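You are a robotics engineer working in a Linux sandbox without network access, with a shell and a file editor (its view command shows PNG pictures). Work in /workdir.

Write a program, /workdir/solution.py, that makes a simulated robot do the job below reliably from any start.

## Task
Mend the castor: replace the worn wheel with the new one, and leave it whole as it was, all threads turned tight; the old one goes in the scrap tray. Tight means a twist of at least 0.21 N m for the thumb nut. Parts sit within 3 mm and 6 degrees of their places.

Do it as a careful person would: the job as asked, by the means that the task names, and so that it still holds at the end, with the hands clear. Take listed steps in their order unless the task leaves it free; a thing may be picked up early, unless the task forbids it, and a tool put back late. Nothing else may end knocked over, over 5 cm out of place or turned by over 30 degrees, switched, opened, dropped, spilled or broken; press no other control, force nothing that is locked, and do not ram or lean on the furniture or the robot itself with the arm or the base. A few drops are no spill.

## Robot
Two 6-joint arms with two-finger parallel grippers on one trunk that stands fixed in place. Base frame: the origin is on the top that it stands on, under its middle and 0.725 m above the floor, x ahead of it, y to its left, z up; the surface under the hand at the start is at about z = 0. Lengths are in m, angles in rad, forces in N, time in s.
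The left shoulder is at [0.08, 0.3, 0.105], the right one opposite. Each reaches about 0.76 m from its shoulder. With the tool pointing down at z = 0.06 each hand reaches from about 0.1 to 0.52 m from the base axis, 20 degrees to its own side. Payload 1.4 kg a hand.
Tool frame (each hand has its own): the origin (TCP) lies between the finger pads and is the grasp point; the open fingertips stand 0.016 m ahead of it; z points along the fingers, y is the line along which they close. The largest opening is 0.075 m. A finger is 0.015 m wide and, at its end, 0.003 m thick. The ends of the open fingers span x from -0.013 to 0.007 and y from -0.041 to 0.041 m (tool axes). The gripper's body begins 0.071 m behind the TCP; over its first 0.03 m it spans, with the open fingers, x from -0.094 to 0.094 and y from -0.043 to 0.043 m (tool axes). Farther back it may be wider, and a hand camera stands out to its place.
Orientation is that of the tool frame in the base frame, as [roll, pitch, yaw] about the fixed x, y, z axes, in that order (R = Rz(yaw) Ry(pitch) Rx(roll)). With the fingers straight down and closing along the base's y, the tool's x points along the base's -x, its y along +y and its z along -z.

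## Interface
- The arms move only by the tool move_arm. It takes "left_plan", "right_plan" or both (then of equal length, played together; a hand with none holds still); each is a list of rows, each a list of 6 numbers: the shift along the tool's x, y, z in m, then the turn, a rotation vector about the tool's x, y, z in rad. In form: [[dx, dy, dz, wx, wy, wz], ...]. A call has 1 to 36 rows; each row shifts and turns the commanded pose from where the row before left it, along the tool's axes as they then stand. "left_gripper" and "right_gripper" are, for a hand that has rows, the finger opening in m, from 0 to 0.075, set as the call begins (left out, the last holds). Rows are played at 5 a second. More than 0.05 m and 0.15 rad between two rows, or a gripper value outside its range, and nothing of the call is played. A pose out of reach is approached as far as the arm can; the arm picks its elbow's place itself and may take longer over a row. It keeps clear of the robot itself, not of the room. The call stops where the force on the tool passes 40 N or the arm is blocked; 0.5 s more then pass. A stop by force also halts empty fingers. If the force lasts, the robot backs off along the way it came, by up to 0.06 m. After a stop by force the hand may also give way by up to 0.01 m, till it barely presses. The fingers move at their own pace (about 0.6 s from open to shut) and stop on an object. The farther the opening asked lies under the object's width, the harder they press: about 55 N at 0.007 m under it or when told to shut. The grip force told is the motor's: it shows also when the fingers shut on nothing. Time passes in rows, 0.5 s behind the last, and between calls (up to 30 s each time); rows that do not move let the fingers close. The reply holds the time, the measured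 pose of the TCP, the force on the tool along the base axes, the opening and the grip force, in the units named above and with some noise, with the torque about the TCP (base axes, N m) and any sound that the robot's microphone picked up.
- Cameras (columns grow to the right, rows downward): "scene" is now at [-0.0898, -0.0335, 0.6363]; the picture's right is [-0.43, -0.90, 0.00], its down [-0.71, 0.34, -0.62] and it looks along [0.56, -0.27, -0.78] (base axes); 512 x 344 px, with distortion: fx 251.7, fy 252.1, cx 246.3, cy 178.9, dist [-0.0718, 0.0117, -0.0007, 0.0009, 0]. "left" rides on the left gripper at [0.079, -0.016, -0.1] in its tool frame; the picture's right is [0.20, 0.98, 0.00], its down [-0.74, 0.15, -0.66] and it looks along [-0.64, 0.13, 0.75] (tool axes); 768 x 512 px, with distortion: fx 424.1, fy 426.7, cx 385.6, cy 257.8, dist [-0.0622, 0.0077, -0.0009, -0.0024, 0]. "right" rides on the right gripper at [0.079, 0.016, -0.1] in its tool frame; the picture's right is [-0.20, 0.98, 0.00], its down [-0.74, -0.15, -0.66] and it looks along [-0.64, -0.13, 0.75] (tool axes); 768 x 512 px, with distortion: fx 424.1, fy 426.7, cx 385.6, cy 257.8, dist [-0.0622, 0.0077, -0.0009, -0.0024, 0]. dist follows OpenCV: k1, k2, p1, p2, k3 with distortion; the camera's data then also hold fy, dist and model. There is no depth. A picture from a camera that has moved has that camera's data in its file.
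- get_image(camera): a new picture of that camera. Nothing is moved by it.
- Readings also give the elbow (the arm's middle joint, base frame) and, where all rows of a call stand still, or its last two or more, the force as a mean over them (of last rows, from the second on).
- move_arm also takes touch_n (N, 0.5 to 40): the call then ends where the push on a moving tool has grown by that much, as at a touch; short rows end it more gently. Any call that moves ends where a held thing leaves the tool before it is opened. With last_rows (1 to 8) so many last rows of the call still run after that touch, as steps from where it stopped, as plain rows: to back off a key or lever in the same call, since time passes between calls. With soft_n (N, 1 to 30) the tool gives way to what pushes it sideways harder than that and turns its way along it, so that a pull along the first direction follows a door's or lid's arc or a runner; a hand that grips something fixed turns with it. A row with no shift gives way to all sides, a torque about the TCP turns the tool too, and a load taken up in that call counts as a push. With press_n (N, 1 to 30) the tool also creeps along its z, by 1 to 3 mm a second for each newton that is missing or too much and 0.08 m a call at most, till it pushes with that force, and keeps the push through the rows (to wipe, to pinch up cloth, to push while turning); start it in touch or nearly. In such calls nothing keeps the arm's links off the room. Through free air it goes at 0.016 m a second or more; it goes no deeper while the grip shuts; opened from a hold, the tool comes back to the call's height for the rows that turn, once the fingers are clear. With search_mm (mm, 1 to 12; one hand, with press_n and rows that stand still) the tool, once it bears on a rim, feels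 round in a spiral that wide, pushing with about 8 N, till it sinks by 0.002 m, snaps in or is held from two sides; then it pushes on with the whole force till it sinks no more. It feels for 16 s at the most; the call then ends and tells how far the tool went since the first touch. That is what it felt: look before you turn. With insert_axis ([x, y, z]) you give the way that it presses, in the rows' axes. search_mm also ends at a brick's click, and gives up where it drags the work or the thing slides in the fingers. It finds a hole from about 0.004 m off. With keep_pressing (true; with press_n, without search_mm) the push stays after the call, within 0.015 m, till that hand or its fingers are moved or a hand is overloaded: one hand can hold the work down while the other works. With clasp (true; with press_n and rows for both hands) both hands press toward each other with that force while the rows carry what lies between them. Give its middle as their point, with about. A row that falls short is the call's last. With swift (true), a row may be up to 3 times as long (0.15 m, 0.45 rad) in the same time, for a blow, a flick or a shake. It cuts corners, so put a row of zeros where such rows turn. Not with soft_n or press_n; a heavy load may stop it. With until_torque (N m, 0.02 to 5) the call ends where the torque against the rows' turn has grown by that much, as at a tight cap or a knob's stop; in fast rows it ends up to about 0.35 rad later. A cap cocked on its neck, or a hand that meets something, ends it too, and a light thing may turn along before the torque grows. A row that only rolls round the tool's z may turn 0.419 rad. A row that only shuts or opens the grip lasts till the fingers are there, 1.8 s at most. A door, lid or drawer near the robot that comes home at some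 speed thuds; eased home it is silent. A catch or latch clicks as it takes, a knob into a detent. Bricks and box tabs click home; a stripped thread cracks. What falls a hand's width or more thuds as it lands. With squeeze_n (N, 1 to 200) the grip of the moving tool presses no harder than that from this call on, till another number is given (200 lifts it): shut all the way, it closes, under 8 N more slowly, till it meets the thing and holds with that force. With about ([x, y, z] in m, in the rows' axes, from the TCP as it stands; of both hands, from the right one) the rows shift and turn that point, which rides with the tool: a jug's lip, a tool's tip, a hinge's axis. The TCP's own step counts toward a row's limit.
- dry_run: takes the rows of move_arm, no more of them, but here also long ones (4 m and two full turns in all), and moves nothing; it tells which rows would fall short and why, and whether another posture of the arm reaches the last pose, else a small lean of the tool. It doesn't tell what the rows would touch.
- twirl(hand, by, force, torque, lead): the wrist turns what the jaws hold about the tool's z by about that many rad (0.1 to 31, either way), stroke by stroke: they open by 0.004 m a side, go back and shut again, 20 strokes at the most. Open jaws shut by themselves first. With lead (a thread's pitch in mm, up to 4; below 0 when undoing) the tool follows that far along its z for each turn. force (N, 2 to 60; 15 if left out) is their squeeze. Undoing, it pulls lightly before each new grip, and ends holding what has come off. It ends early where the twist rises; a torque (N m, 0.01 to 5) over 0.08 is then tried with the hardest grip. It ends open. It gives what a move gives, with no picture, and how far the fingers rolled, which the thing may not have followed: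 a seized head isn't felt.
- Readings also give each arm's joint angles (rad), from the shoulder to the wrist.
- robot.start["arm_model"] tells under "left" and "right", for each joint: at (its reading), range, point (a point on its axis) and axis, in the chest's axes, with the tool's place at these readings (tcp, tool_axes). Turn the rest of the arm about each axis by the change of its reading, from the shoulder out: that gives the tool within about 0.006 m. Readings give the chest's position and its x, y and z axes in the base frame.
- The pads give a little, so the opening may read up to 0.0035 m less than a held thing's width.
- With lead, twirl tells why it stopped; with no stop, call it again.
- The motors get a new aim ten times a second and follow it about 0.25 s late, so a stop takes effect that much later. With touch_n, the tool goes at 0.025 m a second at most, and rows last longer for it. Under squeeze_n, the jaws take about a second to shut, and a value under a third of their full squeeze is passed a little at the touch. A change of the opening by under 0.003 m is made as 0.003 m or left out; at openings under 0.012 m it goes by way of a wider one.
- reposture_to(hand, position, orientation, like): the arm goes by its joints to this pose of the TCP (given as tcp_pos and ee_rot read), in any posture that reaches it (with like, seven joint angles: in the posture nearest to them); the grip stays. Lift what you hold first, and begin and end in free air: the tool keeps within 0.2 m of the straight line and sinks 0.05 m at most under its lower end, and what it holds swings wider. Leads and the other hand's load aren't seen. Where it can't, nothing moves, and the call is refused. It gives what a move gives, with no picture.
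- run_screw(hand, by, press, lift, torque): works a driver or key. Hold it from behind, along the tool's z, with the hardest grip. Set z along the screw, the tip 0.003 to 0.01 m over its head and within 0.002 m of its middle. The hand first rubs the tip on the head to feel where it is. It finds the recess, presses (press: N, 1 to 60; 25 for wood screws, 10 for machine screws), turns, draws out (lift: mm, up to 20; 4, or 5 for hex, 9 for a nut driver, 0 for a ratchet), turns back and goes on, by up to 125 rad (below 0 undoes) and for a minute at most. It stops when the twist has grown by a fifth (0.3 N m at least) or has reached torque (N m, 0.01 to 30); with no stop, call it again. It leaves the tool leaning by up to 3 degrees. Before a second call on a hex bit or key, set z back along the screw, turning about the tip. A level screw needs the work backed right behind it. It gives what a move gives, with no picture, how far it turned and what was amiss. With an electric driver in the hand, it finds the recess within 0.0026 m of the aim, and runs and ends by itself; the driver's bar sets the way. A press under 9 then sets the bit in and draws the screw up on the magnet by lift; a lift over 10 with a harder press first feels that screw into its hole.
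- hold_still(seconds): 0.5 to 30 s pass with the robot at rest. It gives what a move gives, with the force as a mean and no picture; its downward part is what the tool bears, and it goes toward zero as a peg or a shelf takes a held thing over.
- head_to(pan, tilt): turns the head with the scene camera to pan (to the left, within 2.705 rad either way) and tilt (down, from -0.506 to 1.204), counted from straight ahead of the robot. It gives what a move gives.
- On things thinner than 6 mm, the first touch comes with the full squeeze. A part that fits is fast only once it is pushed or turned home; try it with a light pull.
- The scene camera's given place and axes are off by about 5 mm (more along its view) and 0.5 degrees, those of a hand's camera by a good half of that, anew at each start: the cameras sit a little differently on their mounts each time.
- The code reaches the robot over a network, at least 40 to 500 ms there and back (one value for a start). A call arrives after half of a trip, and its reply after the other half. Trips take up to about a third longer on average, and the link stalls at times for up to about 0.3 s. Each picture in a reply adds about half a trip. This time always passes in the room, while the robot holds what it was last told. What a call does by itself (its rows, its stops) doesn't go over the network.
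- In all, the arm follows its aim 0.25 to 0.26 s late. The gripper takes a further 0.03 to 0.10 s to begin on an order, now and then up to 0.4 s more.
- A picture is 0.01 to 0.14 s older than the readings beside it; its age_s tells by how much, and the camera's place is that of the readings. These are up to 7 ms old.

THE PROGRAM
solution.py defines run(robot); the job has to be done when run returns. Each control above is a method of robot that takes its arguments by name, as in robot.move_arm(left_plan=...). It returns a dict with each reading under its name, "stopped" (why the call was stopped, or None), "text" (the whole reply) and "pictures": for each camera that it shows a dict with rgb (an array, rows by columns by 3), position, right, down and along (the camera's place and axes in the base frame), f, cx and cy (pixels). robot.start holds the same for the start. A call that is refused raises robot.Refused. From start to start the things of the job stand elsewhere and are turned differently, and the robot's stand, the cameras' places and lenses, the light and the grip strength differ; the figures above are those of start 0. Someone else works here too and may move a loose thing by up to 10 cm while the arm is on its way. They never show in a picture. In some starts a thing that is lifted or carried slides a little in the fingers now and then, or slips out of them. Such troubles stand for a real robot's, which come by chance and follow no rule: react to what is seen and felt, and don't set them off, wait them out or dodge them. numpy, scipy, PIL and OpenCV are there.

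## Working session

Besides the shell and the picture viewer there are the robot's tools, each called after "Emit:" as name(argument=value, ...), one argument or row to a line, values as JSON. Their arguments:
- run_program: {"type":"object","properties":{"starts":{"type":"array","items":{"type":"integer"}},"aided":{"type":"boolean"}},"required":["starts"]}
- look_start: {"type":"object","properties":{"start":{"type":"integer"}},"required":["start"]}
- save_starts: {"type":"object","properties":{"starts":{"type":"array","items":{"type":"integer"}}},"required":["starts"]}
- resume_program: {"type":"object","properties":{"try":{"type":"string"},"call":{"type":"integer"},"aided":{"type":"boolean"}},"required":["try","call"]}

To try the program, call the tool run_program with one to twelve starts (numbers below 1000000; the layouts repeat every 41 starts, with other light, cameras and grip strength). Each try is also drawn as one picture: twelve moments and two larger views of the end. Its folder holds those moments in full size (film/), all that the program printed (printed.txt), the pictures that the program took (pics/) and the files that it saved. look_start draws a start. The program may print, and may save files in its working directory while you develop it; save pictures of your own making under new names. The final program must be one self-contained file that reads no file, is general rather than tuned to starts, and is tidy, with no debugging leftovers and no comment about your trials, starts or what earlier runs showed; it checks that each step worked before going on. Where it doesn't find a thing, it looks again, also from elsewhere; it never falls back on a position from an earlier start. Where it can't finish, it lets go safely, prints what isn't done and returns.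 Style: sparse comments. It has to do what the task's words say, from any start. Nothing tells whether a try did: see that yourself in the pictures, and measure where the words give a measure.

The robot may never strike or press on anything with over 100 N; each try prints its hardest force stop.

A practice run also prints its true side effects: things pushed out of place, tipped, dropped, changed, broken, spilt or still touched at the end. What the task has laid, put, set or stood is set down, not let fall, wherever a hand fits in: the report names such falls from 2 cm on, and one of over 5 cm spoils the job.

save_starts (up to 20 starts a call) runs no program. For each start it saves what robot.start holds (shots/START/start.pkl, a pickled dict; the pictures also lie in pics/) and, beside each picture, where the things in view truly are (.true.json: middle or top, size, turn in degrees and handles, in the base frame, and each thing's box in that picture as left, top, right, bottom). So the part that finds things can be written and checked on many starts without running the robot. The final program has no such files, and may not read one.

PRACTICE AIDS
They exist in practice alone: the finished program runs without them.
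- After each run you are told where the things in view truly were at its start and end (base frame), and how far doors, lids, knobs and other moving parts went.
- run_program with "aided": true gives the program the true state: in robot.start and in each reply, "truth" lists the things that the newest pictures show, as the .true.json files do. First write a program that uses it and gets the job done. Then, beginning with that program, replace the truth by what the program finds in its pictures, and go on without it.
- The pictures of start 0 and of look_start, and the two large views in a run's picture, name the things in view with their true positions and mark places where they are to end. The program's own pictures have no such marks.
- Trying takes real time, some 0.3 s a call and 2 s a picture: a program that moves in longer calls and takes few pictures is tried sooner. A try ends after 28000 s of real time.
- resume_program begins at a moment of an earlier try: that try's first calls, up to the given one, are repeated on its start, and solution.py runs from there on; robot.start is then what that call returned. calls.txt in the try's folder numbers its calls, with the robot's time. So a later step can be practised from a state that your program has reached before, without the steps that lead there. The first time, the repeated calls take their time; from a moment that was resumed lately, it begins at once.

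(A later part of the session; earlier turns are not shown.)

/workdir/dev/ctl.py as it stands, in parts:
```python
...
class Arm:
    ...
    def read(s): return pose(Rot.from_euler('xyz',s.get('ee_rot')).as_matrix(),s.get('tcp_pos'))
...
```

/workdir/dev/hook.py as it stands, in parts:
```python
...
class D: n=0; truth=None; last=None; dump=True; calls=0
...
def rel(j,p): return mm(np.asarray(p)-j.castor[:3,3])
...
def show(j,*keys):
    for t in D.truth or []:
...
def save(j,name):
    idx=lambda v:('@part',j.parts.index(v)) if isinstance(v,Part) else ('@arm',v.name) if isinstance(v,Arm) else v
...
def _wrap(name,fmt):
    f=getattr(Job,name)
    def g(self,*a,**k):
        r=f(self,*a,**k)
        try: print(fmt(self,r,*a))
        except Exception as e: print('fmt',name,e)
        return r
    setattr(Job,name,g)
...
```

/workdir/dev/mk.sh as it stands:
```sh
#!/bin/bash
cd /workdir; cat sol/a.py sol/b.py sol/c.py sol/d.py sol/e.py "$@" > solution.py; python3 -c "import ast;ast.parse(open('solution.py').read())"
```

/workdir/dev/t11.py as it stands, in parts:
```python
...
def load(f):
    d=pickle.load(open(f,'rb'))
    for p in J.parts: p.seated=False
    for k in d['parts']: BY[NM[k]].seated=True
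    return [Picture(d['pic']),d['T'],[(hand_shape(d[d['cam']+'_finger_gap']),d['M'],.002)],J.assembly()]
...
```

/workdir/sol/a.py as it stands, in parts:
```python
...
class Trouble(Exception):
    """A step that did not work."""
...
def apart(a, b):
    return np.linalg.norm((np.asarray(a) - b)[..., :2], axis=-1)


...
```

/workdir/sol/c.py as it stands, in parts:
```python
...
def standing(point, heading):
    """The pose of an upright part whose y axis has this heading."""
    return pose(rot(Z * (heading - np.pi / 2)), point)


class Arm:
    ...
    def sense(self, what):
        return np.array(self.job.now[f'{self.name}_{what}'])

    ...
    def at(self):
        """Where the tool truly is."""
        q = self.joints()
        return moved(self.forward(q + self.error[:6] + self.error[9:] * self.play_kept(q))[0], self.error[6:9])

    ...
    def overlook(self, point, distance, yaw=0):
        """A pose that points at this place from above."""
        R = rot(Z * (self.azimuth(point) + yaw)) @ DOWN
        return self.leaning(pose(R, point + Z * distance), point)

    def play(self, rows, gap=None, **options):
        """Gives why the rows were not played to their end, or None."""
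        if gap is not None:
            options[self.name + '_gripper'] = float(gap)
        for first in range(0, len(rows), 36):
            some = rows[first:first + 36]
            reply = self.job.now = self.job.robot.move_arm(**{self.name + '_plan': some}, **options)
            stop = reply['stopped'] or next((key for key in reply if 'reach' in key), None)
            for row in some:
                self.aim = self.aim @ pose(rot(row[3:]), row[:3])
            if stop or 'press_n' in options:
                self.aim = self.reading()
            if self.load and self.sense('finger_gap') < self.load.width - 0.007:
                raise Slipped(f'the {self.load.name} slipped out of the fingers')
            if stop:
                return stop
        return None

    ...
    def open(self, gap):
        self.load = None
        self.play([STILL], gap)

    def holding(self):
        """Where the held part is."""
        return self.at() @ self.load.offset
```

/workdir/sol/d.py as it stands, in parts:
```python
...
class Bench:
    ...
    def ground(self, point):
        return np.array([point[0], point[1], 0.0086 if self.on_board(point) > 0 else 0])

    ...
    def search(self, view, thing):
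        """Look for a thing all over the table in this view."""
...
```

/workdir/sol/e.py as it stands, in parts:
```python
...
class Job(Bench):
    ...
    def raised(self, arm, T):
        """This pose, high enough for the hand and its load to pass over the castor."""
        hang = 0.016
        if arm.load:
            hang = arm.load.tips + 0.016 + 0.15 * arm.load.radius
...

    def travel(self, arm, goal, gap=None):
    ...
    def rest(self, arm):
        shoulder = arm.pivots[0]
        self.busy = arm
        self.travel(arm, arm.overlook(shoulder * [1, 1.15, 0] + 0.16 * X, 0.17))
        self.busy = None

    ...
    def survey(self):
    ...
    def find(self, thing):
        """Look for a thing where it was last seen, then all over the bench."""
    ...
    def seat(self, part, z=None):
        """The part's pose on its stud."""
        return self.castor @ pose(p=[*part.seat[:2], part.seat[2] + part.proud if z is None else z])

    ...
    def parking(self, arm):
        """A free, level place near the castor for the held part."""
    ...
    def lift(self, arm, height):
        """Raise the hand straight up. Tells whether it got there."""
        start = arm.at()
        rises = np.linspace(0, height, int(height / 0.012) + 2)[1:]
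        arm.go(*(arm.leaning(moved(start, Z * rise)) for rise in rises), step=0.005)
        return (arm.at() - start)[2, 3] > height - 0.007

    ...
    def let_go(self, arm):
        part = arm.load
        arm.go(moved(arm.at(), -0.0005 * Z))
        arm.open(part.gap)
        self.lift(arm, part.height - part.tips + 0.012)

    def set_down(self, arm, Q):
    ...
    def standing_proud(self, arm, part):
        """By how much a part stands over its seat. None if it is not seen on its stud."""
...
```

```bash
cd /workdir; head -c 29000 sol/e.py
```

```text
# ---------------------------------------------------------------- the job

HIGH = 0.148
SWING = 105
CLIMB = 0.00125 * 2 * SWING / 360
THREAD = 0.0072
TIGHT = 0.45


class Job(Bench):
    def __init__(self, robot):
        super().__init__(robot)
        self.nuts = self.rear_nut, self.axle_nut
        self.busy, self.done = None, []

    # ---- moving about

    def raised(self, arm, T):
        """This pose, high enough for the hand and its load to pass over the castor."""
        hang = 0.016
        if arm.load:
            hang = arm.load.tips + 0.016 + 0.15 * arm.load.radius
        return arm.leaning(moved(T, Z * max(0, HIGH + hang - T[2, 3])))

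    def travel(self, arm, goal, gap=None):
        if self.busy not in (None, arm):
            self.rest(self.busy)
        self.busy, arm.descent, here = arm, [], arm.at()
        if apart(here[:3, 3], goal[:3, 3]) > 0.025 or abs(wrap(heading_of(goal) - heading_of(here))) > 0.5:
            top = self.raised(arm, here)
            if top[2, 3] > here[2, 3] + 0.004:
                low = moved(here, Z * min(0.03, top[2, 3] - here[2, 3]))
                arm.must(arm.go(arm.leaning(low), top, step=0.025))
            arm.must(arm.go(self.raised(arm, goal), gap=gap))
        arm.must(arm.go(goal, step=0.02, gap=gap))

    def rest(self, arm):
        shoulder = arm.pivots[0]
        self.busy = arm
        self.travel(arm, arm.overlook(shoulder * [1, 1.15, 0] + 0.16 * X, 0.17))
        self.busy = None

    def clear(self, T, gap, part, margin):
        """Whether the hand at this pose keeps off the robot, the leaflet, the board's edge and all things."""
        points = apply(T, hand_points(gap))
        return (apart(points, 0).min() > 0.07
                and all(apart(points, arm.pivots[0]).min() > 0.088 for arm in self.arms)
                and apply(inv(self.castor), points)[:, 0].max() < 0.24
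                and (self.on_board(points[points[:, 2] < 0.007]) < -margin).all()
                and not any(shape.holds(place, points, margin) for shape, place in self.obstacles(part)))

    # ---- finding

    def survey(self):
        for arm in self.arms:
            pic = Picture(self.robot.start['pictures'][arm.name])
            for _ in range(3):
                if self.measure_mount(arm, pic):
                    break
                self.rest(arm)
                pic = self.picture(arm.name)
            else:
                raise Trouble(f'the {arm.name} camera does not show the fingers')
        for arm in self.arms:
            self.rest(arm)
        for pan, down in ((0, 1.0), (-0.4, 1.0), (0.4, 1.0), (0, 0.7)):
            self.now = self.robot.head_to(pan=pan, tilt=down)
            view = self.measure_castor(self.picture('scene'))
            if view:
                break
        else:
            raise Trouble('the castor was not found')
        self.search(view, self.new)
        self.search(view, self.tray)
        for arm, thing in ((self.left, self.new), (self.right, self.tray)):
            self.calibrate(arm)
            self.find(thing)

    def calibrate(self, arm):
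        target = apply(self.castor, (0, -0.03, 0.08))
        target -= 0.03 * unit((target - arm.pivots[0]) * [1, 1, 0])
        good = 0
        for yaw, distance in ((0, 0.14), (-50, 0.12), (50, 0.12), (0, 0.11), (-25, 0.15), (25, 0.15)):
            self.travel(arm, arm.overlook(target, distance if good else max(distance, 0.14), yaw * DEG))
            self.look(arm)
            good += arm.fit.score > 0.5
            if good == 3:
                return
        raise Trouble(f'the {arm.name} camera does not show the castor')

    def inspect(self, point):
        """A view of this place on the table, from the nearer hand."""
        arm = next((a for a in self.arms if a.load), None)
        arm = arm or min(self.arms, key=lambda a: apart(a.pivots[0], point))
        out = (point - arm.pivots[0]) * [1, 1, 0]
        target = arm.pivots[0] * [1, 1, 0] + unit(out) * np.clip(np.linalg.norm(out) - 0.03, 0.16, 0.45)
        self.travel(arm, self.raised(arm, arm.overlook(target, 0.18)))
        return self.look(arm)

    def find(self, thing):
        """Look for a thing where it was last seen, then all over the bench."""
        hint = self.castor[:3, 3] if thing.pose is None else thing.pose[:3, 3]
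        places = [apply(self.castor, (x, y, 0)) for x in (-0.13, 0.04) for y in np.linspace(-0.42, 0.42, 7)]
        places = [p for p in places if apart(p, 0) > 0.15]
        for place in [hint] * (thing.pose is not None) + sorted(places, key=lambda p: apart(p, hint)):
            view = self.inspect(place)
            if thing.pose is not None and self.locate(view, thing) and thing.fit.score > 0.6:
                return
            if self.search(view, thing) and self.locate(self.inspect(thing.pose[:3, 3]), thing):
                return
        thing.pose = None
        raise Trouble(f'the {thing.name} was not found')

    # ---- planning

    def seat(self, part, z=None):
        """The part's pose on its stud."""
        return self.castor @ pose(p=[*part.seat[:2], part.seat[2] + part.proud if z is None else z])

    def facing(self, arm, part, P, offset, rise, margin, spare=0.03, yaws=(0, 30, -30, 60, -60, 90, -90)):
        """P, turned about its own axis so that the hand fits there and can lift the part. Else None."""
        ahead = arm.azimuth(P[:3, 3]) - bearing(P[:3, 1])
        turns = ahead + np.array(yaws) * DEG
        if part is self.plate:
            turns = sorted((0, np.pi), key=lambda turn: abs(wrap(turn - ahead)))
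        for turn in turns:
            Q = P @ pose(rot(Z * turn))
            G = Q @ inv(offset)
            if arm.reaches(G, moved(G, Z * rise), margin=spare) and self.clear(G, part.gap, part, margin):
                return Q

    def on_stud(self, arm, part, offset, spare):
        rise = part.free + 0.004 - part.seat[2] - part.proud
        return self.facing(arm, part, self.seat(part), offset, rise, -0.004, spare, [0])

    def in_tray(self, arm, offset):
        return self.facing(arm, self.worn, pose(p=self.tray.pose[:3, 3] + Z * 0.004), offset, 0.04, 0)

    def plan(self, part):
        """The arm, grip and pose to take a part by: with the least lean that serves both ends of its way."""
        start = self.seat(part) if part.seated else part.pose
        for margin, spare in ((0.007, 0.14), (0.007, 0.04), (0.002, 0.04), (-0.002, 0.04)):
            for lean in np.arange(0, 34, 3) * DEG:
                for arm in sorted(self.arms, key=lambda a: apart(a.pivots[0], start[:3, 3])):
                    offset = part.hold(lean)
                    Q = self.on_stud(arm, part, offset, spare)
                    if part is self.worn and self.in_tray(arm, offset) is None:
                        continue
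                    if not part.seated and (Q is not None or part is self.worn):
                        Q = self.facing(arm, part, start, offset, 0.035, margin)
                    if Q is not None:
                        return arm, offset, Q
        raise Trouble(f'no hand can get at the {part.name}')

    def parking(self, arm):
        """A free, level place near the castor for the held part."""
        part = arm.load
        spots = [apply(self.castor, (x, y, 0)) for x in np.arange(-0.19, 0.05, 0.015)
                 for y in np.arange(-0.4, 0.41, 0.02)]
        home = self.seat(part)[:3, 3]
        for spot in sorted(spots, key=lambda p: apart(p, home) + 0.3 * apart(p, arm.pivots[0])):
            if (abs(self.on_board(spot)) < part.radius + 0.025 or apart(spot, 0) < 0.14
                    or min(apart(spot, a.pivots[0]) for a in self.arms) < 0.2 + part.radius / 2
                    or any(apart(spot, t.pose[:3, 3]) < part.radius + t.radius + 0.04 for t in self.lying())
                    or self.assembly().holds(self.castor, [spot + Z * z for z in (0.015, 0.06)], part.radius + 0.03)):
                continue
            Q = self.facing(arm, part, pose(p=self.ground(spot)), part.offset, 0.04, 0.015, yaws=(0, 30, -30))
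            if Q is not None:
                return Q
        raise Trouble(f'there is no room to put the {part.name} down')

    # ---- handling

    def alike(self, part, P, Q):
        """P, turned about its own axis as near to Q as the part's symmetry lets it."""
        turn = bearing((inv(P) @ Q)[:3, 0])
        return P @ pose(rot(Z * (np.round(turn / np.pi) * np.pi if part is self.plate else turn)))

    def pick(self, part):
        """Take hold of a part, on its stud or on the table."""
        for _ in range(6):
            arm, offset, Q = self.plan(part)
            hover = part.height - part.tips + 0.012
            self.travel(arm, arm.leaning(moved(Q @ inv(offset), Z * hover)), part.gap)
            for rise in (0.006, 0) if part.seated else (0.006, 0, None):
                view = self.look(arm)
                if not part.seated:
                    if not self.locate(view, part):
                        self.trace(part, view)
                        break
                    if apart(Q[:3, 3], part.pose[:3, 3]) > 0.012:
                        break
                    Q = self.alike(part, part.pose, Q)
                if rise is not None and not arm.settle(moved(Q @ inv(offset), Z * rise), 0.001 + rise / 4):
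                    break
            else:
                arm.shut(part.squeeze)
                if -0.005 < arm.sense('finger_gap') - part.width < 0.002:
                    arm.load, part.offset, part.pose = part, inv(arm.at()) @ Q, None
                    return arm
                arm.open(part.gap)
            arm.go(arm.leaning(moved(arm.at(), Z * hover)), step=0.01)
        raise Trouble(f'the {part.name} could not be gripped')

    def lift(self, arm, height):
        """Raise the hand straight up. Tells whether it got there."""
        start = arm.at()
        rises = np.linspace(0, height, int(height / 0.012) + 2)[1:]
        arm.go(*(arm.leaning(moved(start, Z * rise)) for rise in rises), step=0.005)
        return (arm.at() - start)[2, 3] > height - 0.007

    def take(self, part):
        """Pick a part up, and off its stud if it is on it."""
        arm = self.pick(part)
        height = part.free + 0.01 - self.seat(part)[2, 3] if part.seated else 0.02
        part.seated = False
        self.look(arm)
        if not self.lift(arm, height):
            raise Trouble(f'the {part.name} does not come up')
        part.proud = 0
        return arm

    def lower(self, arm, P, low, step, steer=True):
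        """Lower the held part along the upright through P. False if it bears before it is at low."""
        top = arm.holding()[2, 3]
        for z in np.linspace(top, low, max(1, round((top - low) / step)) + 1)[1:]:
            goal = arm.leaning(moved(P, Z * (z - P[2, 3])) @ inv(arm.load.offset))
            lag = (arm.aim - arm.reading())[:3, 3] + 0.3 * (arm.at() - goal)[:3, 3]
            stop = arm.go(moved(goal, steer * np.clip(lag, -0.005, 0.005) * [1, 1, 0]), step=0.004)
            arm.descent.append(((arm.at() - goal)[2, 3], arm.sense('wrist_force')[2]))
            behind, push = arm.descent[-1] - np.median(arm.descent, axis=0)
            if TRACE: print('     z %.1f' % (z * 1e3), rel(self, arm.holding()[:3, 3]), arm.sense('wrist_force'), mm((arm.aim - arm.reading())[:3, 3]))
            if stop or behind > 0.006 or behind > 0.002 and push > 7:
                return False
        return True

    def let_go(self, arm):
        part = arm.load
        arm.go(moved(arm.at(), -0.0005 * Z))
        arm.open(part.gap)
        self.lift(arm, part.height - part.tips + 0.012)

    def set_down(self, arm, Q):
        part = arm.load
        self.travel(arm, arm.leaning(moved(Q, Z * 0.016) @ inv(part.offset)))
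        self.look(arm)
        self.lower(arm, Q, Q[2, 3] - 0.014, 0.0025)
        part.pose = moved(Q, (arm.holding() - Q)[:3, 3] * [1, 1, 0])
        self.let_go(arm)
        view = self.look(arm)
        if not self.locate(view, part):
            self.trace(part, view)

    def scrap(self, arm):
        for _ in range(4):
            Q = self.in_tray(arm, self.worn.offset)
            if Q is None:
                break
            self.travel(arm, arm.leaning(moved(Q, Z * 0.05) @ inv(self.worn.offset)))
            if not self.locate(self.look(arm), self.tray):
                self.find(self.tray)
            elif apart(Q[:3, 3], self.tray.pose[:3, 3]) < 0.008:
                self.set_down(arm, Q)
                if self.scrapped():
                    return
                break
        raise Trouble('the worn wheel did not get into the scrap tray')

    def scrapped(self):
        P = self.worn.pose
        return P is not None and apart(P[:3, 3], self.tray.pose[:3, 3]) < 0.03 and tilt(P) < 6 * DEG

    def thread_on(self, arm, low):
        """Bring the held part over its stud and lower it till it bears at this height."""
        part = arm.load
        P = self.on_stud(arm, part, part.offset, -0.01)
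        if P is None:
            raise Trouble(f'the {part.name} sits badly in the fingers')
        self.travel(arm, arm.leaning(moved(P, Z * (part.free + 0.015 - P[2, 3])) @ inv(part.offset)))
        self.look(arm)
        self.lower(arm, P, part.free + 0.004, 0.002)
        for k, radius in enumerate([0, 0] + [0.0012] * 5 + [0.0024] * 5):
            self.look(arm)
            Q = moved(P, rot(Z * 2.5 * k) @ X * radius)
            stages = [(part.free - 0.004, 0.0018, True), (part.entry + 0.005, 0.004, True),
                      (max(part.entry - 0.008, low - 0.002), 0.0018, True),
                      (low + 0.005, 0.006, False), (low - 0.012, 0.002, False)]
            for z, step, steer in stages:
                if z < arm.holding()[2, 3] - 0.001 and not self.lower(arm, Q if steer else P, z, step, steer):
                    break
            if arm.holding()[2, 3] < low + 0.003:
                return
            self.lift(arm, 0.007)
        raise Trouble(f'the {part.name} does not go on')

    def push_home(self, arm):
        """Press the held cap down on the axle."""
        P, rest = self.on_stud(arm, self.cap, self.cap.offset, -1), np.median(arm.descent, axis=0)[1]
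        for z in np.arange(arm.holding()[2, 3] - 0.003, 0.1, -0.0015):
            stop = arm.go(arm.leaning(moved(P, Z * (z - P[2, 3])) @ inv(self.cap.offset)))
            if TRACE: print('     push %.1f' % (z * 1e3), rel(self, arm.holding()[:3, 3]), arm.sense('wrist_force'))
            if stop or arm.sense('wrist_force')[2] > min(rest + 28, 34):
                break

    def standing_proud(self, arm, part):
        """By how much a part stands over its seat. None if it is not seen on its stud."""
        view, fits = self.look(arm), []
        screens = self.screens(view, part)
        for z in np.arange(part.seat[2], part.free, 0.004):
            fits.append(refine(view.pic, part.shape, view.T @ self.seat(part, z), screens, part.middle,
                               [0.0005, 0.0005, 0.004, 0.01, 0.01, 0.01], axes=view.T[:3, :3], widest=4))
        fit = part.fit = max(fits, key=lambda f: f.hits * f.score)
        if fit.score > 0.45:
            return (inv(view.T) @ fit.pose)[2, 3] - part.seat[2]

    def confirm(self, arm, part, proud, tolerance):
        seen = self.standing_proud(arm, part)
        if seen is None or abs(seen - proud) > tolerance:
            raise Trouble(f'the {part.name} is not in its place')

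    # ---- threads

    def nut_grip(self, arm, nut, z, yaw):
        point = self.seat(nut, z)[:3, 3]
        return arm.leaning(standing(point, arm.azimuth(point) + yaw * DEG) @ inv(nut.hold(0)))

    def swing(self, arm, nut, end, pace, climb=0.0, **options):
        """Turn the hand about the nut's stud to this yaw, by pace a row, in degrees."""
        start = wrap(heading_of(arm.at()) - arm.azimuth(arm.at()[:3, 3])) / DEG
        z, shares = self.seat(nut)[2, 3], np.linspace(0, 1, int(abs(end - start) / pace) + 2)[1:]
        path = [self.nut_grip(arm, nut, z + climb * k, start + (end - start) * k) for k in shares]
        if pace > 8:
            return arm.go(*path, turn=0.44, swift=True, **options)
        return arm.go(*path, turn=0.149, **options)

    def straddle(self, nut):
        """Bring the nearer hand down around a nut."""
        P = self.seat(nut)
        arm = min(self.arms, key=lambda a: apart(a.pivots[0], P[:3, 3]))
        self.travel(arm, self.nut_grip(arm, nut, P[2, 3] + 0.025, 0), nut.gap)
        for rise in (0.006, 0):
            self.look(arm)
            if not arm.settle(self.nut_grip(arm, nut, P[2, 3] + rise, 0), 0.001 + rise / 4):
                raise Trouble(f'the hand does not get down around the {nut.name}')
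        return arm

    def regrip(self, arm, nut, yaw, squeeze):
        arm.must(self.swing(arm, nut, yaw, 21))
        arm.shut(squeeze)
        if abs(arm.sense('finger_gap') - nut.width + 0.001) > 0.004:
            raise Trouble(f'the fingers missed the {nut.name}')

    def unscrew(self, nut):
        arm = self.straddle(nut)
        for stroke in range(20):
            self.regrip(arm, nut, -SWING, 45 if nut.proud < 2 * CLIMB else nut.squeeze)
            arm.must(self.swing(arm, nut, SWING, 15 if stroke else 8, CLIMB))
            nut.proud, free = min(nut.proud + CLIMB, THREAD), False
            if nut.proud >= THREAD:
                before = arm.at()[2, 3]
                arm.go(self.nut_grip(arm, nut, self.seat(nut)[2, 3] + 0.005, SWING), step=0.002)
                free = arm.at()[2, 3] - before > 0.0025
                if TRACE: state(arm, 'test %d %.1f' % (stroke, (arm.at()[2, 3] - before) * 1e3))
                arm.go(self.nut_grip(arm, nut, self.seat(nut)[2, 3], SWING), step=0.002)
            arm.open(nut.width + 0.012)
            if free:
                self.swing(arm, nut, 0, 21)
                return
        raise Trouble(f'the {nut.name} does not come loose')

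    def screw(self, nut):
        arm = self.straddle(nut)
        for stroke in range(20):
            self.regrip(arm, nut, SWING, nut.squeeze)
            press = 0.002 if stroke < 2 else 0
            nut.proud -= press
            snug = self.swing(arm, nut, -SWING, 8, -CLIMB, until_torque=0.2)
            nut.proud = max(0, nut.proud + press - CLIMB)
            arm.open(nut.width + 0.012)
            if snug and self.tighten(arm, nut):
                nut.proud = 0
                self.swing(arm, nut, 0, 21)
                self.lift(arm, 0.025)
                return self.confirm(arm, nut, 0, 0.0015)
        raise Trouble(f'the {nut.name} does not get tight')

    def tighten(self, arm, nut):
        self.regrip(arm, nut, 45, 50)
        stop = self.swing(arm, nut, -45, 2.6, until_torque=TIGHT)
        if TRACE: state(arm, 'tight yaw %.1f' % yaw(arm))
        arm.open(nut.width + 0.012)
        return bool(stop) and 'torque' in stop

    # ---- the steps

    def remove(self, part):
        if part in self.nuts and part.seated:
            self.unscrew(part)
        if part is self.worn:
            if not self.scrapped():
                self.scrap(self.take(part))
        elif part.seated or part.pose[2, 3] > 0.02:
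            arm = self.take(part)
            self.set_down(arm, self.parking(arm))

    def fit(self, part):
        proud = THREAD if part in self.nuts else 0
        if not part.seated or part.proud > proud + 0.002:
            arm = self.take(part)
            self.thread_on(arm, part.free - 0.004 if part is self.cap else part.seat[2] + proud)
            if part is self.cap:
                self.push_home(arm)
            part.seated, part.proud = True, proud
            self.let_go(arm)
            self.confirm(arm, part, proud, 0.002)
        if part in self.nuts:
            self.screw(part)

    def trace(self, part, view=None):
        """Find out where a part has got to."""
        if view is None or not self.search(view, part):
            self.find(part)

    def recover(self, part):
        raise Trouble('no recovery yet')

    def mend(self):
        self.survey()
        if TRACE: save(self, 'survey')
        for step, parts in ((self.remove, (self.cap, *self.nuts[::-1], self.plate, self.spacer, self.worn)),
                            (self.fit, (self.new, self.spacer, self.plate, *self.nuts, self.cap))):
            for part in parts:
                self.persist(step, part)

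    def persist(self, step, part):
        for attempt in range(6):
            try:
                return step(part)
            except Trouble as trouble:
                print(f'{trouble}.')
                self.recover(part)
        raise Trouble(f'giving up on the {part.name}')


def run(robot):
    pass
```

```bash
cd /workdir; tail -c +29001 sol/e.py; cat dev/hook.py
```

```text
# ======== DEV ========
import pickle,sys,time
np.set_printoptions(suppress=True,linewidth=200)
def mm(v): return np.round(np.asarray(v)*1e3,1)+0.
def dg(v): return np.round(np.degrees(v),1)+0.
class D: n=0; truth=None; last=None; dump=True; calls=0
def _axle(j):
    for t in D.truth or []:
        if 'fork' in t['name']: D.ax=np.array([t['centre'][0],t['centre'][1]+.063,0])
    return getattr(D,'ax',j.castor[:3,3])
D.axle=_axle
def extra(now): return [l for l in now['text'].split('\n') if not l.startswith(('stopped','left_','right_','clock','chest','head pan','truth')) and 'joints allow' not in l]
def rel(j,p): return mm(np.asarray(p)-j.castor[:3,3])
def _picture(self,camera):
    r=self.robot.get_image(camera=camera); D.truth=r.get('truth'); D.last=r['pictures'][camera]; return Picture(D.last)
Job.picture=_picture
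_look=Job.look
def look(self,arm,without=None):
    T0=arm.at(); v=_look(self,arm,without); T=arm.at(); f=arm.fit
    s='L%d %s t%.0f sc %.2f/%d inn %s %s tcp %s'%(D.n,arm.name[0],self.now['clock'],f.score,f.hits,mm((T-T0)[:3,3]),dg(np.linalg.norm(log(T[:3,:3]@T0[:3,:3].T))),rel(self,T[:3,3]))
    if arm.load: p=arm.load; P=T@p.offset; s+=' | %s %.2f/%d off %s at %s tilt %s'%(p.name,p.fit.score,p.fit.hits,mm(p.offset[:3,3]),rel(self,P[:3,3]),dg(P[:2,2]))
    print(s)
    if D.dump: pickle.dump(dict(pic=D.last,cam=arm.name,truth=D.truth,M=arm.mount,T=v.T,castor=self.castor,gap=float(arm.sense('finger_gap')),load=arm.load and (arm.load.name,arm.load.offset),parts={p.name:(p.seated,p.pose) for p in self.parts},seats={p.name:p.seat+Z*p.proud for p in self.parts},tray=self.tray.pose),open('p%03d.pkl'%D.n,'wb'))
    D.n+=1; return v
Job.look=look
_play=Arm.play
def play(self,rows,gap=None,**o):
    r=_play(self,rows,gap,**o); e=extra(self.job.now)
    if r or e: print('   !',str(r)[:150],e)
    return r
Arm.play=play
def state(a,tag=''):
    j=a.job; T=a.at()
    print(tag,'t%.1f'%j.now['clock'],'tcp',rel(j,T[:3,3]),'part',rel(j,(T@a.load.offset)[:3,3]) if a.load else '','F',a.sense('wrist_force'),'Tq',a.sense('ft_torque'),'gap',a.sense('finger_gap'),'lag',mm((a.aim-a.reading())[:3,3]))
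def show(j,*keys):
    for t in D.truth or []:
        if 'centre' in t and any(k in t['name'] for k in keys): print('     truth',t['name'],mm(np.array(t['centre'])-D.axle(j)),t.get('yaw'),t.get('tilt'))
def save(j,name):
    idx=lambda v:('@part',j.parts.index(v)) if isinstance(v,Part) else ('@arm',v.name) if isinstance(v,Arm) else v
    plain=lambda o:{k:idx(v) for k,v in o.__dict__.items() if not isinstance(v,(Shape,Fit,Job,View)) and k not in('robot','now','parts','arms','tray','nuts','descent')}
    pickle.dump(dict(job=plain(j),left=plain(j.left),right=plain(j.right),parts=[plain(p) for p in j.parts+[j.tray]],n=D.n),open(name+'.state','wb')); print('SAVED',name,j.now['clock'])
def fresh(robot):
    st=robot.start; robot.start=dict(st,arm_model=pickle.load(open('/workdir/shots/0/start.pkl','rb'))['arm_model']); j=Job(robot); return j
def restore(robot,f):
    j=fresh(robot); d=pickle.load(open(f,'rb')); D.n=d['n']
    back=lambda v:(j.parts[v[1]] if v[0]=='@part' else getattr(j,v[1])) if isinstance(v,tuple) and len(v)==2 and isinstance(v[0],str) and v[0][0]=='@' else v
    keep=('width','height','free','tips','squeeze','seat','entry','middle','gap','radius')
    for o,dd in [(j,d['job']),(j.left,d['left']),(j.right,d['right'])]+list(zip(j.parts+[j.tray],d['parts'])): o.__dict__.update({k:back(v) for k,v in dd.items() if k not in keep})
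    return j

def _wrap(name,fmt):
    f=getattr(Job,name)
    def g(self,*a,**k):
        r=f(self,*a,**k)
        try: print(fmt(self,r,*a))
        except Exception as e: print('fmt',name,e)
        return r
    setattr(Job,name,g)
def _th(j,r,v,t): return '   %s %s'%(t.name,'NOT FOUND' if not r else '%.2f/%d at %s tilt %s hd %s'%(t.fit.score if t.fit else -1,t.fit.hits if t.fit else -1,rel(j,t.pose[:3,3]),dg(t.pose[:2,2]),dg(bearing(t.pose[:3,1]))))
_wrap('locate',lambda j,r,v,t:'  loc'+_th(j,r,v,t)); _wrap('search',lambda j,r,v,t:'  search'+_th(j,r,v,t))
_wrap('plan',lambda j,r,p:'PLAN %s %s lean %s at %s yaw %s'%(p.name,r[0].name,dg(tilt(r[1])),rel(j,r[2][:3,3]),dg(wrap(bearing(r[2][:3,1])-r[0].azimuth(r[2][:3,3])))))
_wrap('parking',lambda j,r,a:'PARK %s yaw %s'%(rel(j,r[:3,3]),dg(wrap(bearing(r[:3,1])-a.azimuth(r[:3,3])))))
_wrap('lower',lambda j,r,a,*_:'  lower %s -> %s F %s'%(r,rel(j,a.holding()[:3,3]),a.sense('wrist_force')))
_wrap('lift',lambda j,r,a,*_:'  lift %s -> %s F %s'%(r,rel(j,a.holding()[:3,3]),a.sense('wrist_force')))
_wrap('pick',lambda j,r,p:'  picked gap %.1f off %s'%(r.sense('finger_gap')*1e3,mm(p.offset[:3,3])))
def yaw(a): T=a.at(); return dg(wrap(heading_of(T)-a.azimuth(T[:3,3])))
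TRACE=False
_wrap('standing_proud',lambda j,r,a,p:'  proud %s %s %.2f/%d'%(p.name,None if r is None else mm(r),p.fit.score,p.fit.hits))
def steps(j,first=0,last=12):
    S=[(j.remove,p) for p in(j.cap,j.axle_nut,j.rear_nut,j.plate,j.spacer,j.worn)]+[(j.fit,p) for p in(j.new,j.spacer,j.plate,j.rear_nut,j.axle_nut,j.cap)]
    for k in range(first,last):
        f,p=S[k]; print('STEP',k,p.name); j.persist(f,p); show(j,p.name.split()[-1]); save(j,'s%d'%(k+1))
```

```bash
cd /workdir; python3 - <<'E'
import re
s=open('sol/e.py').read()
i=s.index("    def trace(self, part, view=None):")
s=s[:i]+'''    # ---- when something goes wrong

    def trace(self, part, view=None):
        """Find out where a lying part has got to."""
        if view is None or not self.search(view, part):
            self.find(part)

    def put_aside(self, arm):
        """Park the held part, or leave it on its stud if it sticks there."""
        part, P = arm.load, arm.holding()
        if apart(P[:3, 3], self.seat(part)[:3, 3]) < 0.008 and P[2, 3] < part.free:
            if not self.lift(arm, part.free + 0.01 - P[2, 3]):
                part.seated, part.proud = True, max(0, arm.holding()[2, 3] - part.seat[2])
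                return self.let_go(arm)
        part.seated, part.proud = False, 0
        self.set_down(arm, self.parking(arm))

    def recover(self, part):
        """Get back to an empty hand and a known place of the part."""
        arm = self.busy or self.right
        if arm.load and not arm.lost():
            try:
                return self.put_aside(arm)
            except Slipped as trouble:
                print(f'{trouble}.')
        if arm.load:
            part.pose = standing(self.ground(arm.holding()[:3, 3]), 0)
        arm.open(max(part.gap, arm.sense('finger_gap')))
        self.lift(arm, 0.03)
        point = self.seat(part, 0.11)[:3, 3]
        self.travel(arm, self.raised(arm, arm.overlook(point, 0.07)))
        part.seated = False
        proud = self.standing_proud(arm, part)
        if proud is not None and not self.taken_by_other(part):
            part.seated, part.proud, part.pose = True, max(0, proud), None
        else:
            part.proud = 0
            self.find(part)

    def taken_by_other(self, part):
        return any(p.seated and p is not part and (p.seat == part.seat).all() for p in self.parts)

    def persist(self, step, part):
        failed = False
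        for _ in range(8):
            try:
                if failed:
                    self.recover(part)
                return step(part)
            except (Trouble, self.robot.Refused) as trouble:
                print(f'Trying again: {trouble}.')
                failed = True
        raise Trouble(f'the {part.name} failed too often')

    def mend(self):
        self.survey()
        while self.steps:
            self.persist(*self.steps[0])
            del self.steps[0]

    def withdraw(self):
        for arm in self.arms:
            try:
                if arm.load and not arm.lost():
                    self.put_aside(arm)
                elif self.busy is arm:
                    arm.open(0.075)
                self.rest(arm)
            except (Trouble, self.robot.Refused) as trouble:
                print(f'The {arm.name} arm stays where it is: {trouble}.')


def run(robot):
    job = Job(robot)
    try:
        job.mend()
        print('The castor has its new wheel, and the worn one is in the scrap tray.')
    except (Trouble, robot.Refused) as trouble:
        left = ', '.join(f'{step.__name__} the {part.name}' for step, part in job.steps)
        print(f'Stopped: {trouble}. Not done: {left}.')
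    job.withdraw()
'''
s=s.replace('''        self.busy, self.done = None, []
''','''        self.busy = None
        off = self.cap, self.axle_nut, self.rear_nut, self.plate, self.spacer, self.worn
        on = self.new, self.spacer, self.plate, self.rear_nut, self.axle_nut, self.cap
        self.steps = [(self.remove, part) for part in off] + [(self.fit, part) for part in on]
''')
open('sol/e.py','w').write(s)
s=open('sol/c.py').read()
s=s.replace('''            if self.load and self.sense('finger_gap') < self.load.width - 0.007:
''','''            if self.load and self.lost():
''')
s=s.replace('''    def holding(self):''','''    def lost(self):
        return self.sense('finger_gap') < self.load.width - 0.007

    def holding(self):''')
open('sol/c.py','w').write(s)
s=open('dev/hook.py').read()
s=s.replace("'nuts','descent')","'nuts','descent','steps')")
s=s.replace('''_wrap('lift',lambda j,r,a,*_:'  lift %s -> %s F %s'%(r,rel(j,a.holding()[:3,3]),a.sense('wrist_force')))''','''_wrap('lift',lambda j,r,a,*_:'  lift %s -> %s F %s'%(r,rel(j,(a.holding() if a.load else a.at())[:3,3]),a.sense('wrist_force')))''')
s=s[:s.index('def steps(j')]+'''_persist=Job.persist
def persist(j,f,p):
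    k=12-len(j.steps); print('STEP',k,f.__name__,p.name,'t%.0f'%j.now['clock'],'real %.0f'%(time.time()-D.t0),'cpu %.0f'%time.process_time()); save(j,'s%d'%k)
    _persist(j,f,p); show(j,p.name.split()[-1])
Job.persist=persist
D.t0=time.time()
_recover=Job.recover
def recover(j,p):
    print('RECOVER',p.name); save(j,'r%d'%D.n); show(j,p.name.split()[-1]); _recover(j,p); show(j,p.name.split()[-1])
Job.recover=recover
def steps(j,first=0,last=12):
    j.steps=j.steps[first:]
    for k in range(first,last): j.persist(*j.steps[0]); del j.steps[0]
    save(j,'end')
'''
open('dev/hook.py','w').write(s)
E
dev/mk.sh dev/hook.py; cat dev/cn.sh; ls runs | tail -3
```

```text
#!/bin/bash
# list call numbers of saved states
d=$(ls -d /workdir/runs/$(printf %03d $1)_* | head -1)
grep SAVED $d/printed.txt | while read a n t; do python3 - $d $n $t <<'P'
import sys
d,n,t=sys.argv[1:]; L=[l.split() for l in open(d+'/calls.txt') if l[0].isdigit() or l.strip()[0].isdigit()]
k=[i for i,l in enumerate(L) if l[3]!='get_image' and float(l[1])<=float(t)+.051][-1]; print(d.split('/')[-1],n,t,'call',L[k][0])
P
done
022_start3
023_start3
024_start3
```

Emit:
run_program(
  starts=[1,6,24],
  aided=true,
)

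```text
start 1: the program ran to its end; ended at 569 s after 295 calls; force stops 0; side effects: castor nut0 is still touched; picture: runs/025_start1/film.png
truly, at the start (base frame, m): new wheel middle [0.235, 0.388, 0.031], turned -81.0 degrees; side plate middle [0.25, -0.009, 0.099], turned -90.0 degrees; thumb nut middle [0.25, -0.053, 0.111], turned -90.0 degrees; thumb nut middle [0.25, 0.035, 0.111], turned -90.0 degrees; yellow axle cap middle [0.25, 0.035, 0.126], turned -90.0 degrees; worn wheel middle [0.25, 0.035, 0.059], turned -90.0 degrees; scrap tray top [0.26, -0.3, 0.013], turned -90.0 degrees; scrap tray middle [0.26, -0.3, 0.023], turned -90.0 degrees; castor leaflet middle [0.546, 0.115, 0.133], turned -91.0 degrees; castor fork in its holder middle [0.25, -0.028, 0.068], turned -90.0 degrees; repair board middle [0.27, 0.035, 0.005], turned -90.0 degrees; yut throwing stick middle [0.38, 0.732, 0.046], turned -90.0 degrees
truly, at the end (base frame, m): new wheel middle [0.235, 0.388, 0.031], turned -80.0 degrees; side plate middle [0.25, -0.009, 0.099], turned -90.0 degrees; thumb nut middle [0.252, -0.052, 0.139], turned 57.0 degrees; thumb nut middle [0.286, 0.202, 0.016], turned 136.0 degrees; yellow axle cap middle [0.226, 0.157, 0.017], turned -102.0 degrees; worn wheel middle [0.25, 0.035, 0.059], turned -90.0 degrees; scrap tray top [0.26, -0.3, 0.013], turned -90.0 degrees; castor fork in its holder middle [0.25, -0.027, 0.068], turned -90.0 degrees; repair board middle [0.27, 0.035, 0.005], turned -90.0 degrees; scrap tray middle [0.26, -0.3, 0.023], turned -90.0 degrees; castor leaflet middle [0.546, 0.115, 0.133], turned -91.0 degrees; yut throwing stick middle [0.38, 0.732, 0.046], turned -90.0 degrees
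truly, parts that move: ginger sweet carton back flap turns from 0 (shut) to 108 (open) degrees: 106 at the start, 106 to 106 on the way, 106 at the end; ginger sweet carton left flap turns from 0 (shut) to 108 (open) degrees: 100 at the start, 100 to 100 on the way, 100 at the end
nn [0. 0. 0.] 0.0 tcp [ 29.7 171.5  51.7]
  loc   axle nut 0.73/81 at [ 30.7 166.6   7.8] tilt [ 0.3 -0.1] hd -17.6
     truth thumb nut [  0. -89. 111.] -90.0 0
     truth thumb nut [ 36. 167.  16.] 136.0 0
STEP 2 remove rear nut t413 real 359 cpu 25
SAVED s2 413.2
L35 r t424 sc 0.72/556 inn [ 0.7 -1.4  0.5] 0.1 tcp [  3.  -92.3 150.1]
L36 r t428 sc 0.73/538 inn [ 1.9 -1.2 -0.2] 0.3 tcp [  3.1 -90.  126.9]
PLAN rear nut right lean 6.0 at [  0.5 -88.  111.2] yaw 0.0
L37 r t554 sc 0.71/525 inn [-1.2  0.5 -0.2] 0.2 tcp [ -0.5 -90.  154.5]
L38 r t557 sc 0.70/500 inn [-0.9  0.7 -0.3] 0.1 tcp [  0.1 -89.7 136.6]
  picked gap 28.8 off [ 0.5 -0.9 18.7]
L39 r t563 sc 0.72/408 inn [ 1.  -0.4  0.2] 0.1 tcp [ -0.2 -89.  130.1] | rear nut 0.58/48 off [ 0.1 -0.2 18.2] at [  1.1 -87.7 112. ] tilt [-0.2 -0.1]
  lift True -> [  3.3 -87.8 131.7] F [-3.  -3.4 -1.8]
Trying again: there is no room to put the rear nut down.
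RECOVER rear nut
SAVED r40 566.4
     truth thumb nut [  1. -89. 119.] 58.0 0
     truth thumb nut [ 36. 166.  16.] 136.0 0
Trying again: there is no room to put the rear nut down.
RECOVER rear nut
SAVED r40 566.4
     truth thumb nut [  1. -89. 119.] 58.0 0
     truth thumb nut [ 36. 166.  16.] 136.0 0
Trying again: there is no room to put the rear nut down.
RECOVER rear nut
SAVED r40 566.4
     truth thumb nut [  1. -89. 119.] 58.0 0
     truth thumb nut [ 36. 166.  16.] 136.0 0
Trying again: there is no room to put the rear nut down.
RECOVER rear nut
SAVED r40 566.4
     truth thumb nut [  1. -89. 119.] 58.0 0
     truth thumb nut [ 36. 166.  16.] 136.0 0
Trying again: there is no room to put the rear nut down.
RECOVER rear nut
SAVED r40 566.4
     truth thumb nut [  1. -89. 119.] 58.0 0
     truth thumb nut [ 36. 166.  16.] 136.0 0
Trying again: there is no room to put the rear nut down.
RECOVER rear nut
SAVED r40 566.4
     truth thumb nut [  1. -89. 119.] 58.0 0
     truth thumb nut [ 36. 166.  16.] 136.0 0
Trying again: there is no room to put the rear nut down.
RECOVER rear nut
SAVED r40 566.4
     truth thumb nut [  1. -89. 119.] 58.0 0
     truth thumb nut [ 36. 166.  16.] 136.0 0
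Trying again: there is no room to put the rear nut down.
Stopped: the rear nut failed too often. Not done: remove the rear nut, remove the side plate, remove the spacer, remove the worn wheel, fit the new wheel, fit the spacer, fit the side plate, fit the rear nut, fit the axle nut, fit the cap.
The right arm stays where it is: there is no room to put the rear nut down.

start 6: the program ran to its end; ended at 1293 s after 755 calls; force stops 6, the hardest at 54 N; side effects: none; picture: runs/025_start6/film.png
truly, at the start (base frame, m): new wheel middle [0.283, 0.561, 0.028], turned 88.0 degrees; side plate middle [0.3, 0.041, 0.099], turned -90.0 degrees; thumb nut middle [0.3, -0.003, 0.111], turned -90.0 degrees; thumb nut middle [0.3, 0.085, 0.111], turned -90.0 degrees; yellow axle cap middle [0.3, 0.085, 0.126], turned -90.0 degrees; worn wheel middle [0.3, 0.085, 0.059], turned -90.0 degrees; scrap tray top [0.31, -0.25, 0.013], turned -90.0 degrees; scrap tray middle [0.31, -0.25, 0.023], turned -90.0 degrees; repair board middle [0.32, 0.085, 0.005], turned -90.0 degrees; ginger sweet carton back flap middle [0.365, -0.545, 0.215], turned to 106.0 degrees (shut 0.0, open 108.0); castor leaflet middle [0.572, 0.074, 0.133], turned -89.0 degrees; castor fork in its holder middle [0.3, 0.022, 0.068], turned -90.0 degrees; ginger sweet carton middle [0.365, -0.68, 0.125], turned 0.0 degrees; ginger sweet bag middle [0.364, -0.682, 0.132], turned 0.0 degrees; ginger sweet carton left flap middle [0.274, -0.68, 0.216], turned to 100.0 degrees (shut 0.0, open 108.0); mackerel tin middle [0.67, -0.65, 0.115], turned -10.0 degrees
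truly, at the end (base frame, m): new wheel middle [0.283, 0.562, 0.028], turned 87.0 degrees; white spacer middle [0.157, 0.029, 0.006], turned -149.0 degrees; side plate middle [0.335, 0.29, 0.014], turned -89.0 degrees; thumb nut middle [0.156, -0.055, 0.007], turned -90.0 degrees; thumb nut middle [0.154, 0.108, 0.007], turned 48.0 degrees; yellow axle cap middle [0.246, 0.207, 0.017], turned -123.0 degrees; worn wheel middle [0.303, -0.218, 0.039], turned -140.0 degrees; scrap tray top [0.307, -0.243, 0.013], turned -90.0 degrees; scrap tray middle [0.307, -0.243, 0.023], turned -90.0 degrees; ginger sweet carton back flap middle [0.365, -0.545, 0.215], turned to 106.0 degrees (shut 0.0, open 108.0); repair board middle [0.32, 0.085, 0.005], turned -90.0 degrees; ginger sweet carton left flap middle [0.274, -0.68, 0.216], turned to 100.0 degrees (shut 0.0, open 108.0); ginger sweet bag middle [0.364, -0.682, 0.132], turned 0.0 degrees; ginger sweet carton middle [0.365, -0.68, 0.125], turned 0.0 degrees; castor fork in its holder middle [0.3, 0.023, 0.068], turned -90.0 degrees; ginger sweet carton right flap middle [0.454, -0.68, 0.216], turned to 98.0 degrees (shut 0.0, open 108.0)
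truly, parts that move: ginger sweet carton back flap turns from 0 (shut) to 108 (open) degrees: 106 at the start, 106 to 106 on the way, 106 at the end; ginger sweet carton left flap turns from 0 (shut) to 108 (open) degrees: 100 at the start, 100 to 100 on the way, 100 at the end; ginger sweet carton right flap turns from 0 (shut) to 108 (open) degrees: 98 at the start, 98 to 98 on the way, 98 at the end
the hardest at 54 N']
  lower False -> [  -0.5 -301.2   27.3] F [ 1.3 -2.8 18.3]
   ! None ['stops so far: 6, the hardest at 54 N']
   ! None ['stops so far: 6, the hardest at 54 N']
   ! None ['stops so far: 6, the hardest at 54 N']
  lift True -> [  -3.1 -304.5  100.9] F [-1.8 -1.3 -1.1]
L150 r t1224 sc 0.75/100 inn [0.4 0.8 0.1] 0.2 tcp [  -2.7 -303.8  101. ]
  loc   worn wheel NOT FOUND
  search   worn wheel NOT FOUND
   ! None ['stops so far: 6, the hardest at 54 N']
   ! None ['stops so far: 6, the hardest at 54 N']
   ! None ['stops so far: 6, the hardest at 54 N']
L151 r t1236 sc 0.64/179 inn [ 0.1 -0.2  0.4] 0.2 tcp [ -28.1 -310.8  181.1]
  loc   worn wheel NOT FOUND
  search   worn wheel NOT FOUND
   ! None ['stops so far: 6, the hardest at 54 N']
   ! None ['stops so far: 6, the hardest at 54 N']
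L152 r t1246 sc 0.66/180 inn [ 0.5 -0.1  0.2] 0.1 tcp [  10.6 -290.7  180. ]
  loc   worn wheel NOT FOUND
  search   worn wheel NOT FOUND
   ! None ['stops so far: 6, the hardest at 54 N']
   ! None ['stops so far: 6, the hardest at 54 N']
L153 r t1255 sc 0.98/49 inn [-0.2  0.5 -0.1] 0.1 tcp [   7.8 -419.3  182.3]
  loc   worn wheel NOT FOUND
  search   worn wheel 0.52/161 at [   1.2 -297.2   10.7] tilt [  0.2 -11.4] hd 98.7
   ! None ['stops so far: 6, the hardest at 54 N']
   ! None ['stops so far: 6, the hardest at 54 N']
L154 r t1264 sc 0.64/185 inn [0.2 0.1 0.1] 0.2 tcp [ -26.2 -309.4  180.2]
  loc   worn wheel NOT FOUND
   ! None ['stops so far: 6, the hardest at 54 N']
   ! None ['stops so far: 6, the hardest at 54 N']
L155 r t1267 sc 0.75/178 inn [-1.1 -0.8 -0.2] 0.2 tcp [-134.6 -282.   179. ]
  loc   worn wheel NOT FOUND
  search   worn wheel 0.55/220 at [   4.5 -298.9   11.6] tilt [ -0.1 -11.8] hd 96.5
   ! None ['stops so far: 6, the hardest at 54 N']
   ! None ['stops so far: 6, the hardest at 54 N']
L156 r t1278 sc 0.64/180 inn [0.2 0.8 0.5] 0.3 tcp [ -24.  -308.   179.6]
  loc   worn wheel NOT FOUND
   ! None ['stops so far: 6, the hardest at 54 N']
   ! None ['stops so far: 6, the hardest at 54 N']
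L157 r t1281 sc 0.57/303 inn [-0.9  1.7  0. ] 0.4 tcp [   0.1 -167.6  179.3]
  loc   worn wheel NOT FOUND
  search   worn wheel NOT FOUND
   ! None ['stops so far: 6, the hardest at 54 N']
   ! None ['stops so far: 6, the hardest at 54 N']
L158 r t1291 sc 0.96/53 inn [-0.2  1.4 -0.5] 0.3 tcp [-109.3 -426.5  182.3]
  loc   worn wheel 0.79/406 at [  -1.3 -300.1   14.3] tilt [  0.4 -11.4] hd 96.6
   ! None ['stops so far: 6, the hardest at 54 N']

start 24: the program ran to its end; ended at 458 s after 232 calls; force stops 0; side effects: castor plate is still touched; picture: runs/025_start24/film.png
truly, at the start (base frame, m): new wheel middle [0.263, 0.031, 0.031], turned 98.0 degrees; side plate middle [0.3, -0.159, 0.099], turned -90.0 degrees; thumb nut middle [0.3, -0.203, 0.111], turned -90.0 degrees; thumb nut middle [0.3, -0.115, 0.111], turned -90.0 degrees; yellow axle cap middle [0.3, -0.115, 0.126], turned -90.0 degrees; worn wheel middle [0.3, -0.115, 0.059], turned -90.0 degrees; castor fork in its holder middle [0.3, -0.178, 0.068], turned -90.0 degrees; scrap tray middle [0.31, -0.45, 0.023], turned -90.0 degrees; repair board middle [0.32, -0.115, 0.005], turned -90.0 degrees; castor leaflet middle [0.608, -0.172, 0.133], turned -83.0 degrees; yut throwing stick middle [0.43, 0.582, 0.046], turned -90.0 degrees; yut throwing stick middle [0.43, 0.614, 0.046], turned -90.0 degrees; game tray middle [0.43, 0.63, 0.05], turned -180.0 degrees; new year envelope middle [0.65, 0.65, 0.036], its own corners [[0.597, 0.564, 0.035], [0.687, 0.556, 0.035], [0.703, 0.736, 0.035], [0.613, 0.744, 0.035]], 100% lying open
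truly, at the end (base frame, m): new wheel middle [0.263, 0.031, 0.031], turned 98.0 degrees; white spacer middle [0.3, -0.115, 0.087], turned -90.0 degrees; side plate middle [0.301, -0.158, 0.142], turned -90.0 degrees; thumb nut middle [0.154, -0.494, 0.007], turned -41.0 degrees; thumb nut middle [0.156, -0.034, 0.007], turned 77.0 degrees; yellow axle cap middle [0.14, -0.116, 0.008], turned -31.0 degrees; worn wheel middle [0.3, -0.115, 0.059], turned -90.0 degrees; scrap tray top [0.31, -0.45, 0.013], turned -90.0 degrees; castor fork in its holder middle [0.3, -0.178, 0.068], turned -90.0 degrees; repair board middle [0.32, -0.115, 0.005], turned -90.0 degrees; castor leaflet middle [0.608, -0.172, 0.133], turned -83.0 degrees; scrap tray middle [0.31, -0.45, 0.023], turned -90.0 degrees; game tray middle [0.43, 0.63, 0.05], turned -180.0 degrees; yut throwing stick middle [0.43, 0.646, 0.046], turned -90.0 degrees; yut throwing stick middle [0.43, 0.678, 0.046], turned -90.0 degrees
truly, parts that move: ginger sweet carton back flap turns from 0 (shut) to 108 (open) degrees: 106 at the start, 106 to 106 on the way, 106 at the end
-0.1 17.1] at [  0.  -88.5 111.4] tilt [0.6 0.1]
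  lift True -> [  0.2 -88.  128.7] F [-3.1 -1.3 -2.2]
PARK [-145.3 -379.9    0. ] yaw 0.0
L25 r t420 sc 0.91/10 inn [0. 0. 0.] 0.0 tcp [-145.3 -379.2   34.6] | rear nut 0.63/51 off [ 0.1  0.  19.2] at [-145.4 -379.4   15.4] tilt [-1.   2.8]
  lower False -> [-145.3 -379.9    0.4] F [ 2.5 -3.3 13.5]
  lift True -> [-145.3 -380.    44.5] F [ 0.2  0.2 -1.3]
L26 r t434 sc 0.92/11 inn [0. 0. 0.] 0.0 tcp [-145.3 -380.    44.5]
  loc   rear nut 0.69/77 at [-145.8 -379.9    1.2] tilt [ 0.5 -0.6] hd -63.7
     truth thumb nut [-146. -379.    7.] -41.0 0
     truth thumb nut [-144.   81.    7.] 77.0 0
STEP 3 remove side plate t434 real 399 cpu 33
SAVED s3 434.5
PLAN side plate right lean 3.0 at [  0. -44.  94.] yaw 58.9
L27 r t444 sc 0.71/349 inn [ 0.1  0.2 -0.4] 0.2 tcp [  0.  -46.3 132.1]
L28 r t446 sc 0.70/316 inn [ 0.4 -0.6  0.1] 0.1 tcp [ -0.2 -46.4 118. ]
  picked gap 33.2 off [ 0.7  0.  16.9]
L29 r t451 sc 0.76/237 inn [0.  0.1 0.3] 0.1 tcp [  0.1 -44.1 111.2] | side plate 0.62/54 off [ 0.6 -0.1 17.9] at [  0.1 -43.8  93.3] tilt [0.  0.1]
  lift True -> [  0.4 -43.3 136.5] F [-0.9 -2.5 -2. ]
Trying again: there is no room to put the side plate down.
RECOVER side plate
SAVED r30 455.0
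     truth side plate [  0. -44.  99.] -90.0 0
Trying again: there is no room to put the side plate down.
RECOVER side plate
SAVED r30 455.0
     truth side plate [  0. -44.  99.] -90.0 0
Trying again: there is no room to put the side plate down.
RECOVER side plate
SAVED r30 455.0
     truth side plate [  0. -44.  99.] -90.0 0
Trying again: there is no room to put the side plate down.
RECOVER side plate
SAVED r30 455.0
     truth side plate [  0. -44.  99.] -90.0 0
Trying again: there is no room to put the side plate down.
RECOVER side plate
SAVED r30 455.0
     truth side plate [  0. -44.  99.] -90.0 0
Trying again: there is no room to put the side plate down.
RECOVER side plate
SAVED r30 455.0
     truth side plate [  0. -44.  99.] -90.0 0
Trying again: there is no room to put the side plate down.
RECOVER side plate
SAVED r30 455.0
     truth side plate [  0. -44.  99.] -90.0 0
Trying again: there is no room to put the side plate down.
Stopped: the side plate failed too often. Not done: remove the side plate, remove the spacer, remove the worn wheel, fit the new wheel, fit the spacer, fit the side plate, fit the rear nut, fit the axle nut, fit the cap.
The right arm stays where it is: there is no room to put the side plate down.
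```

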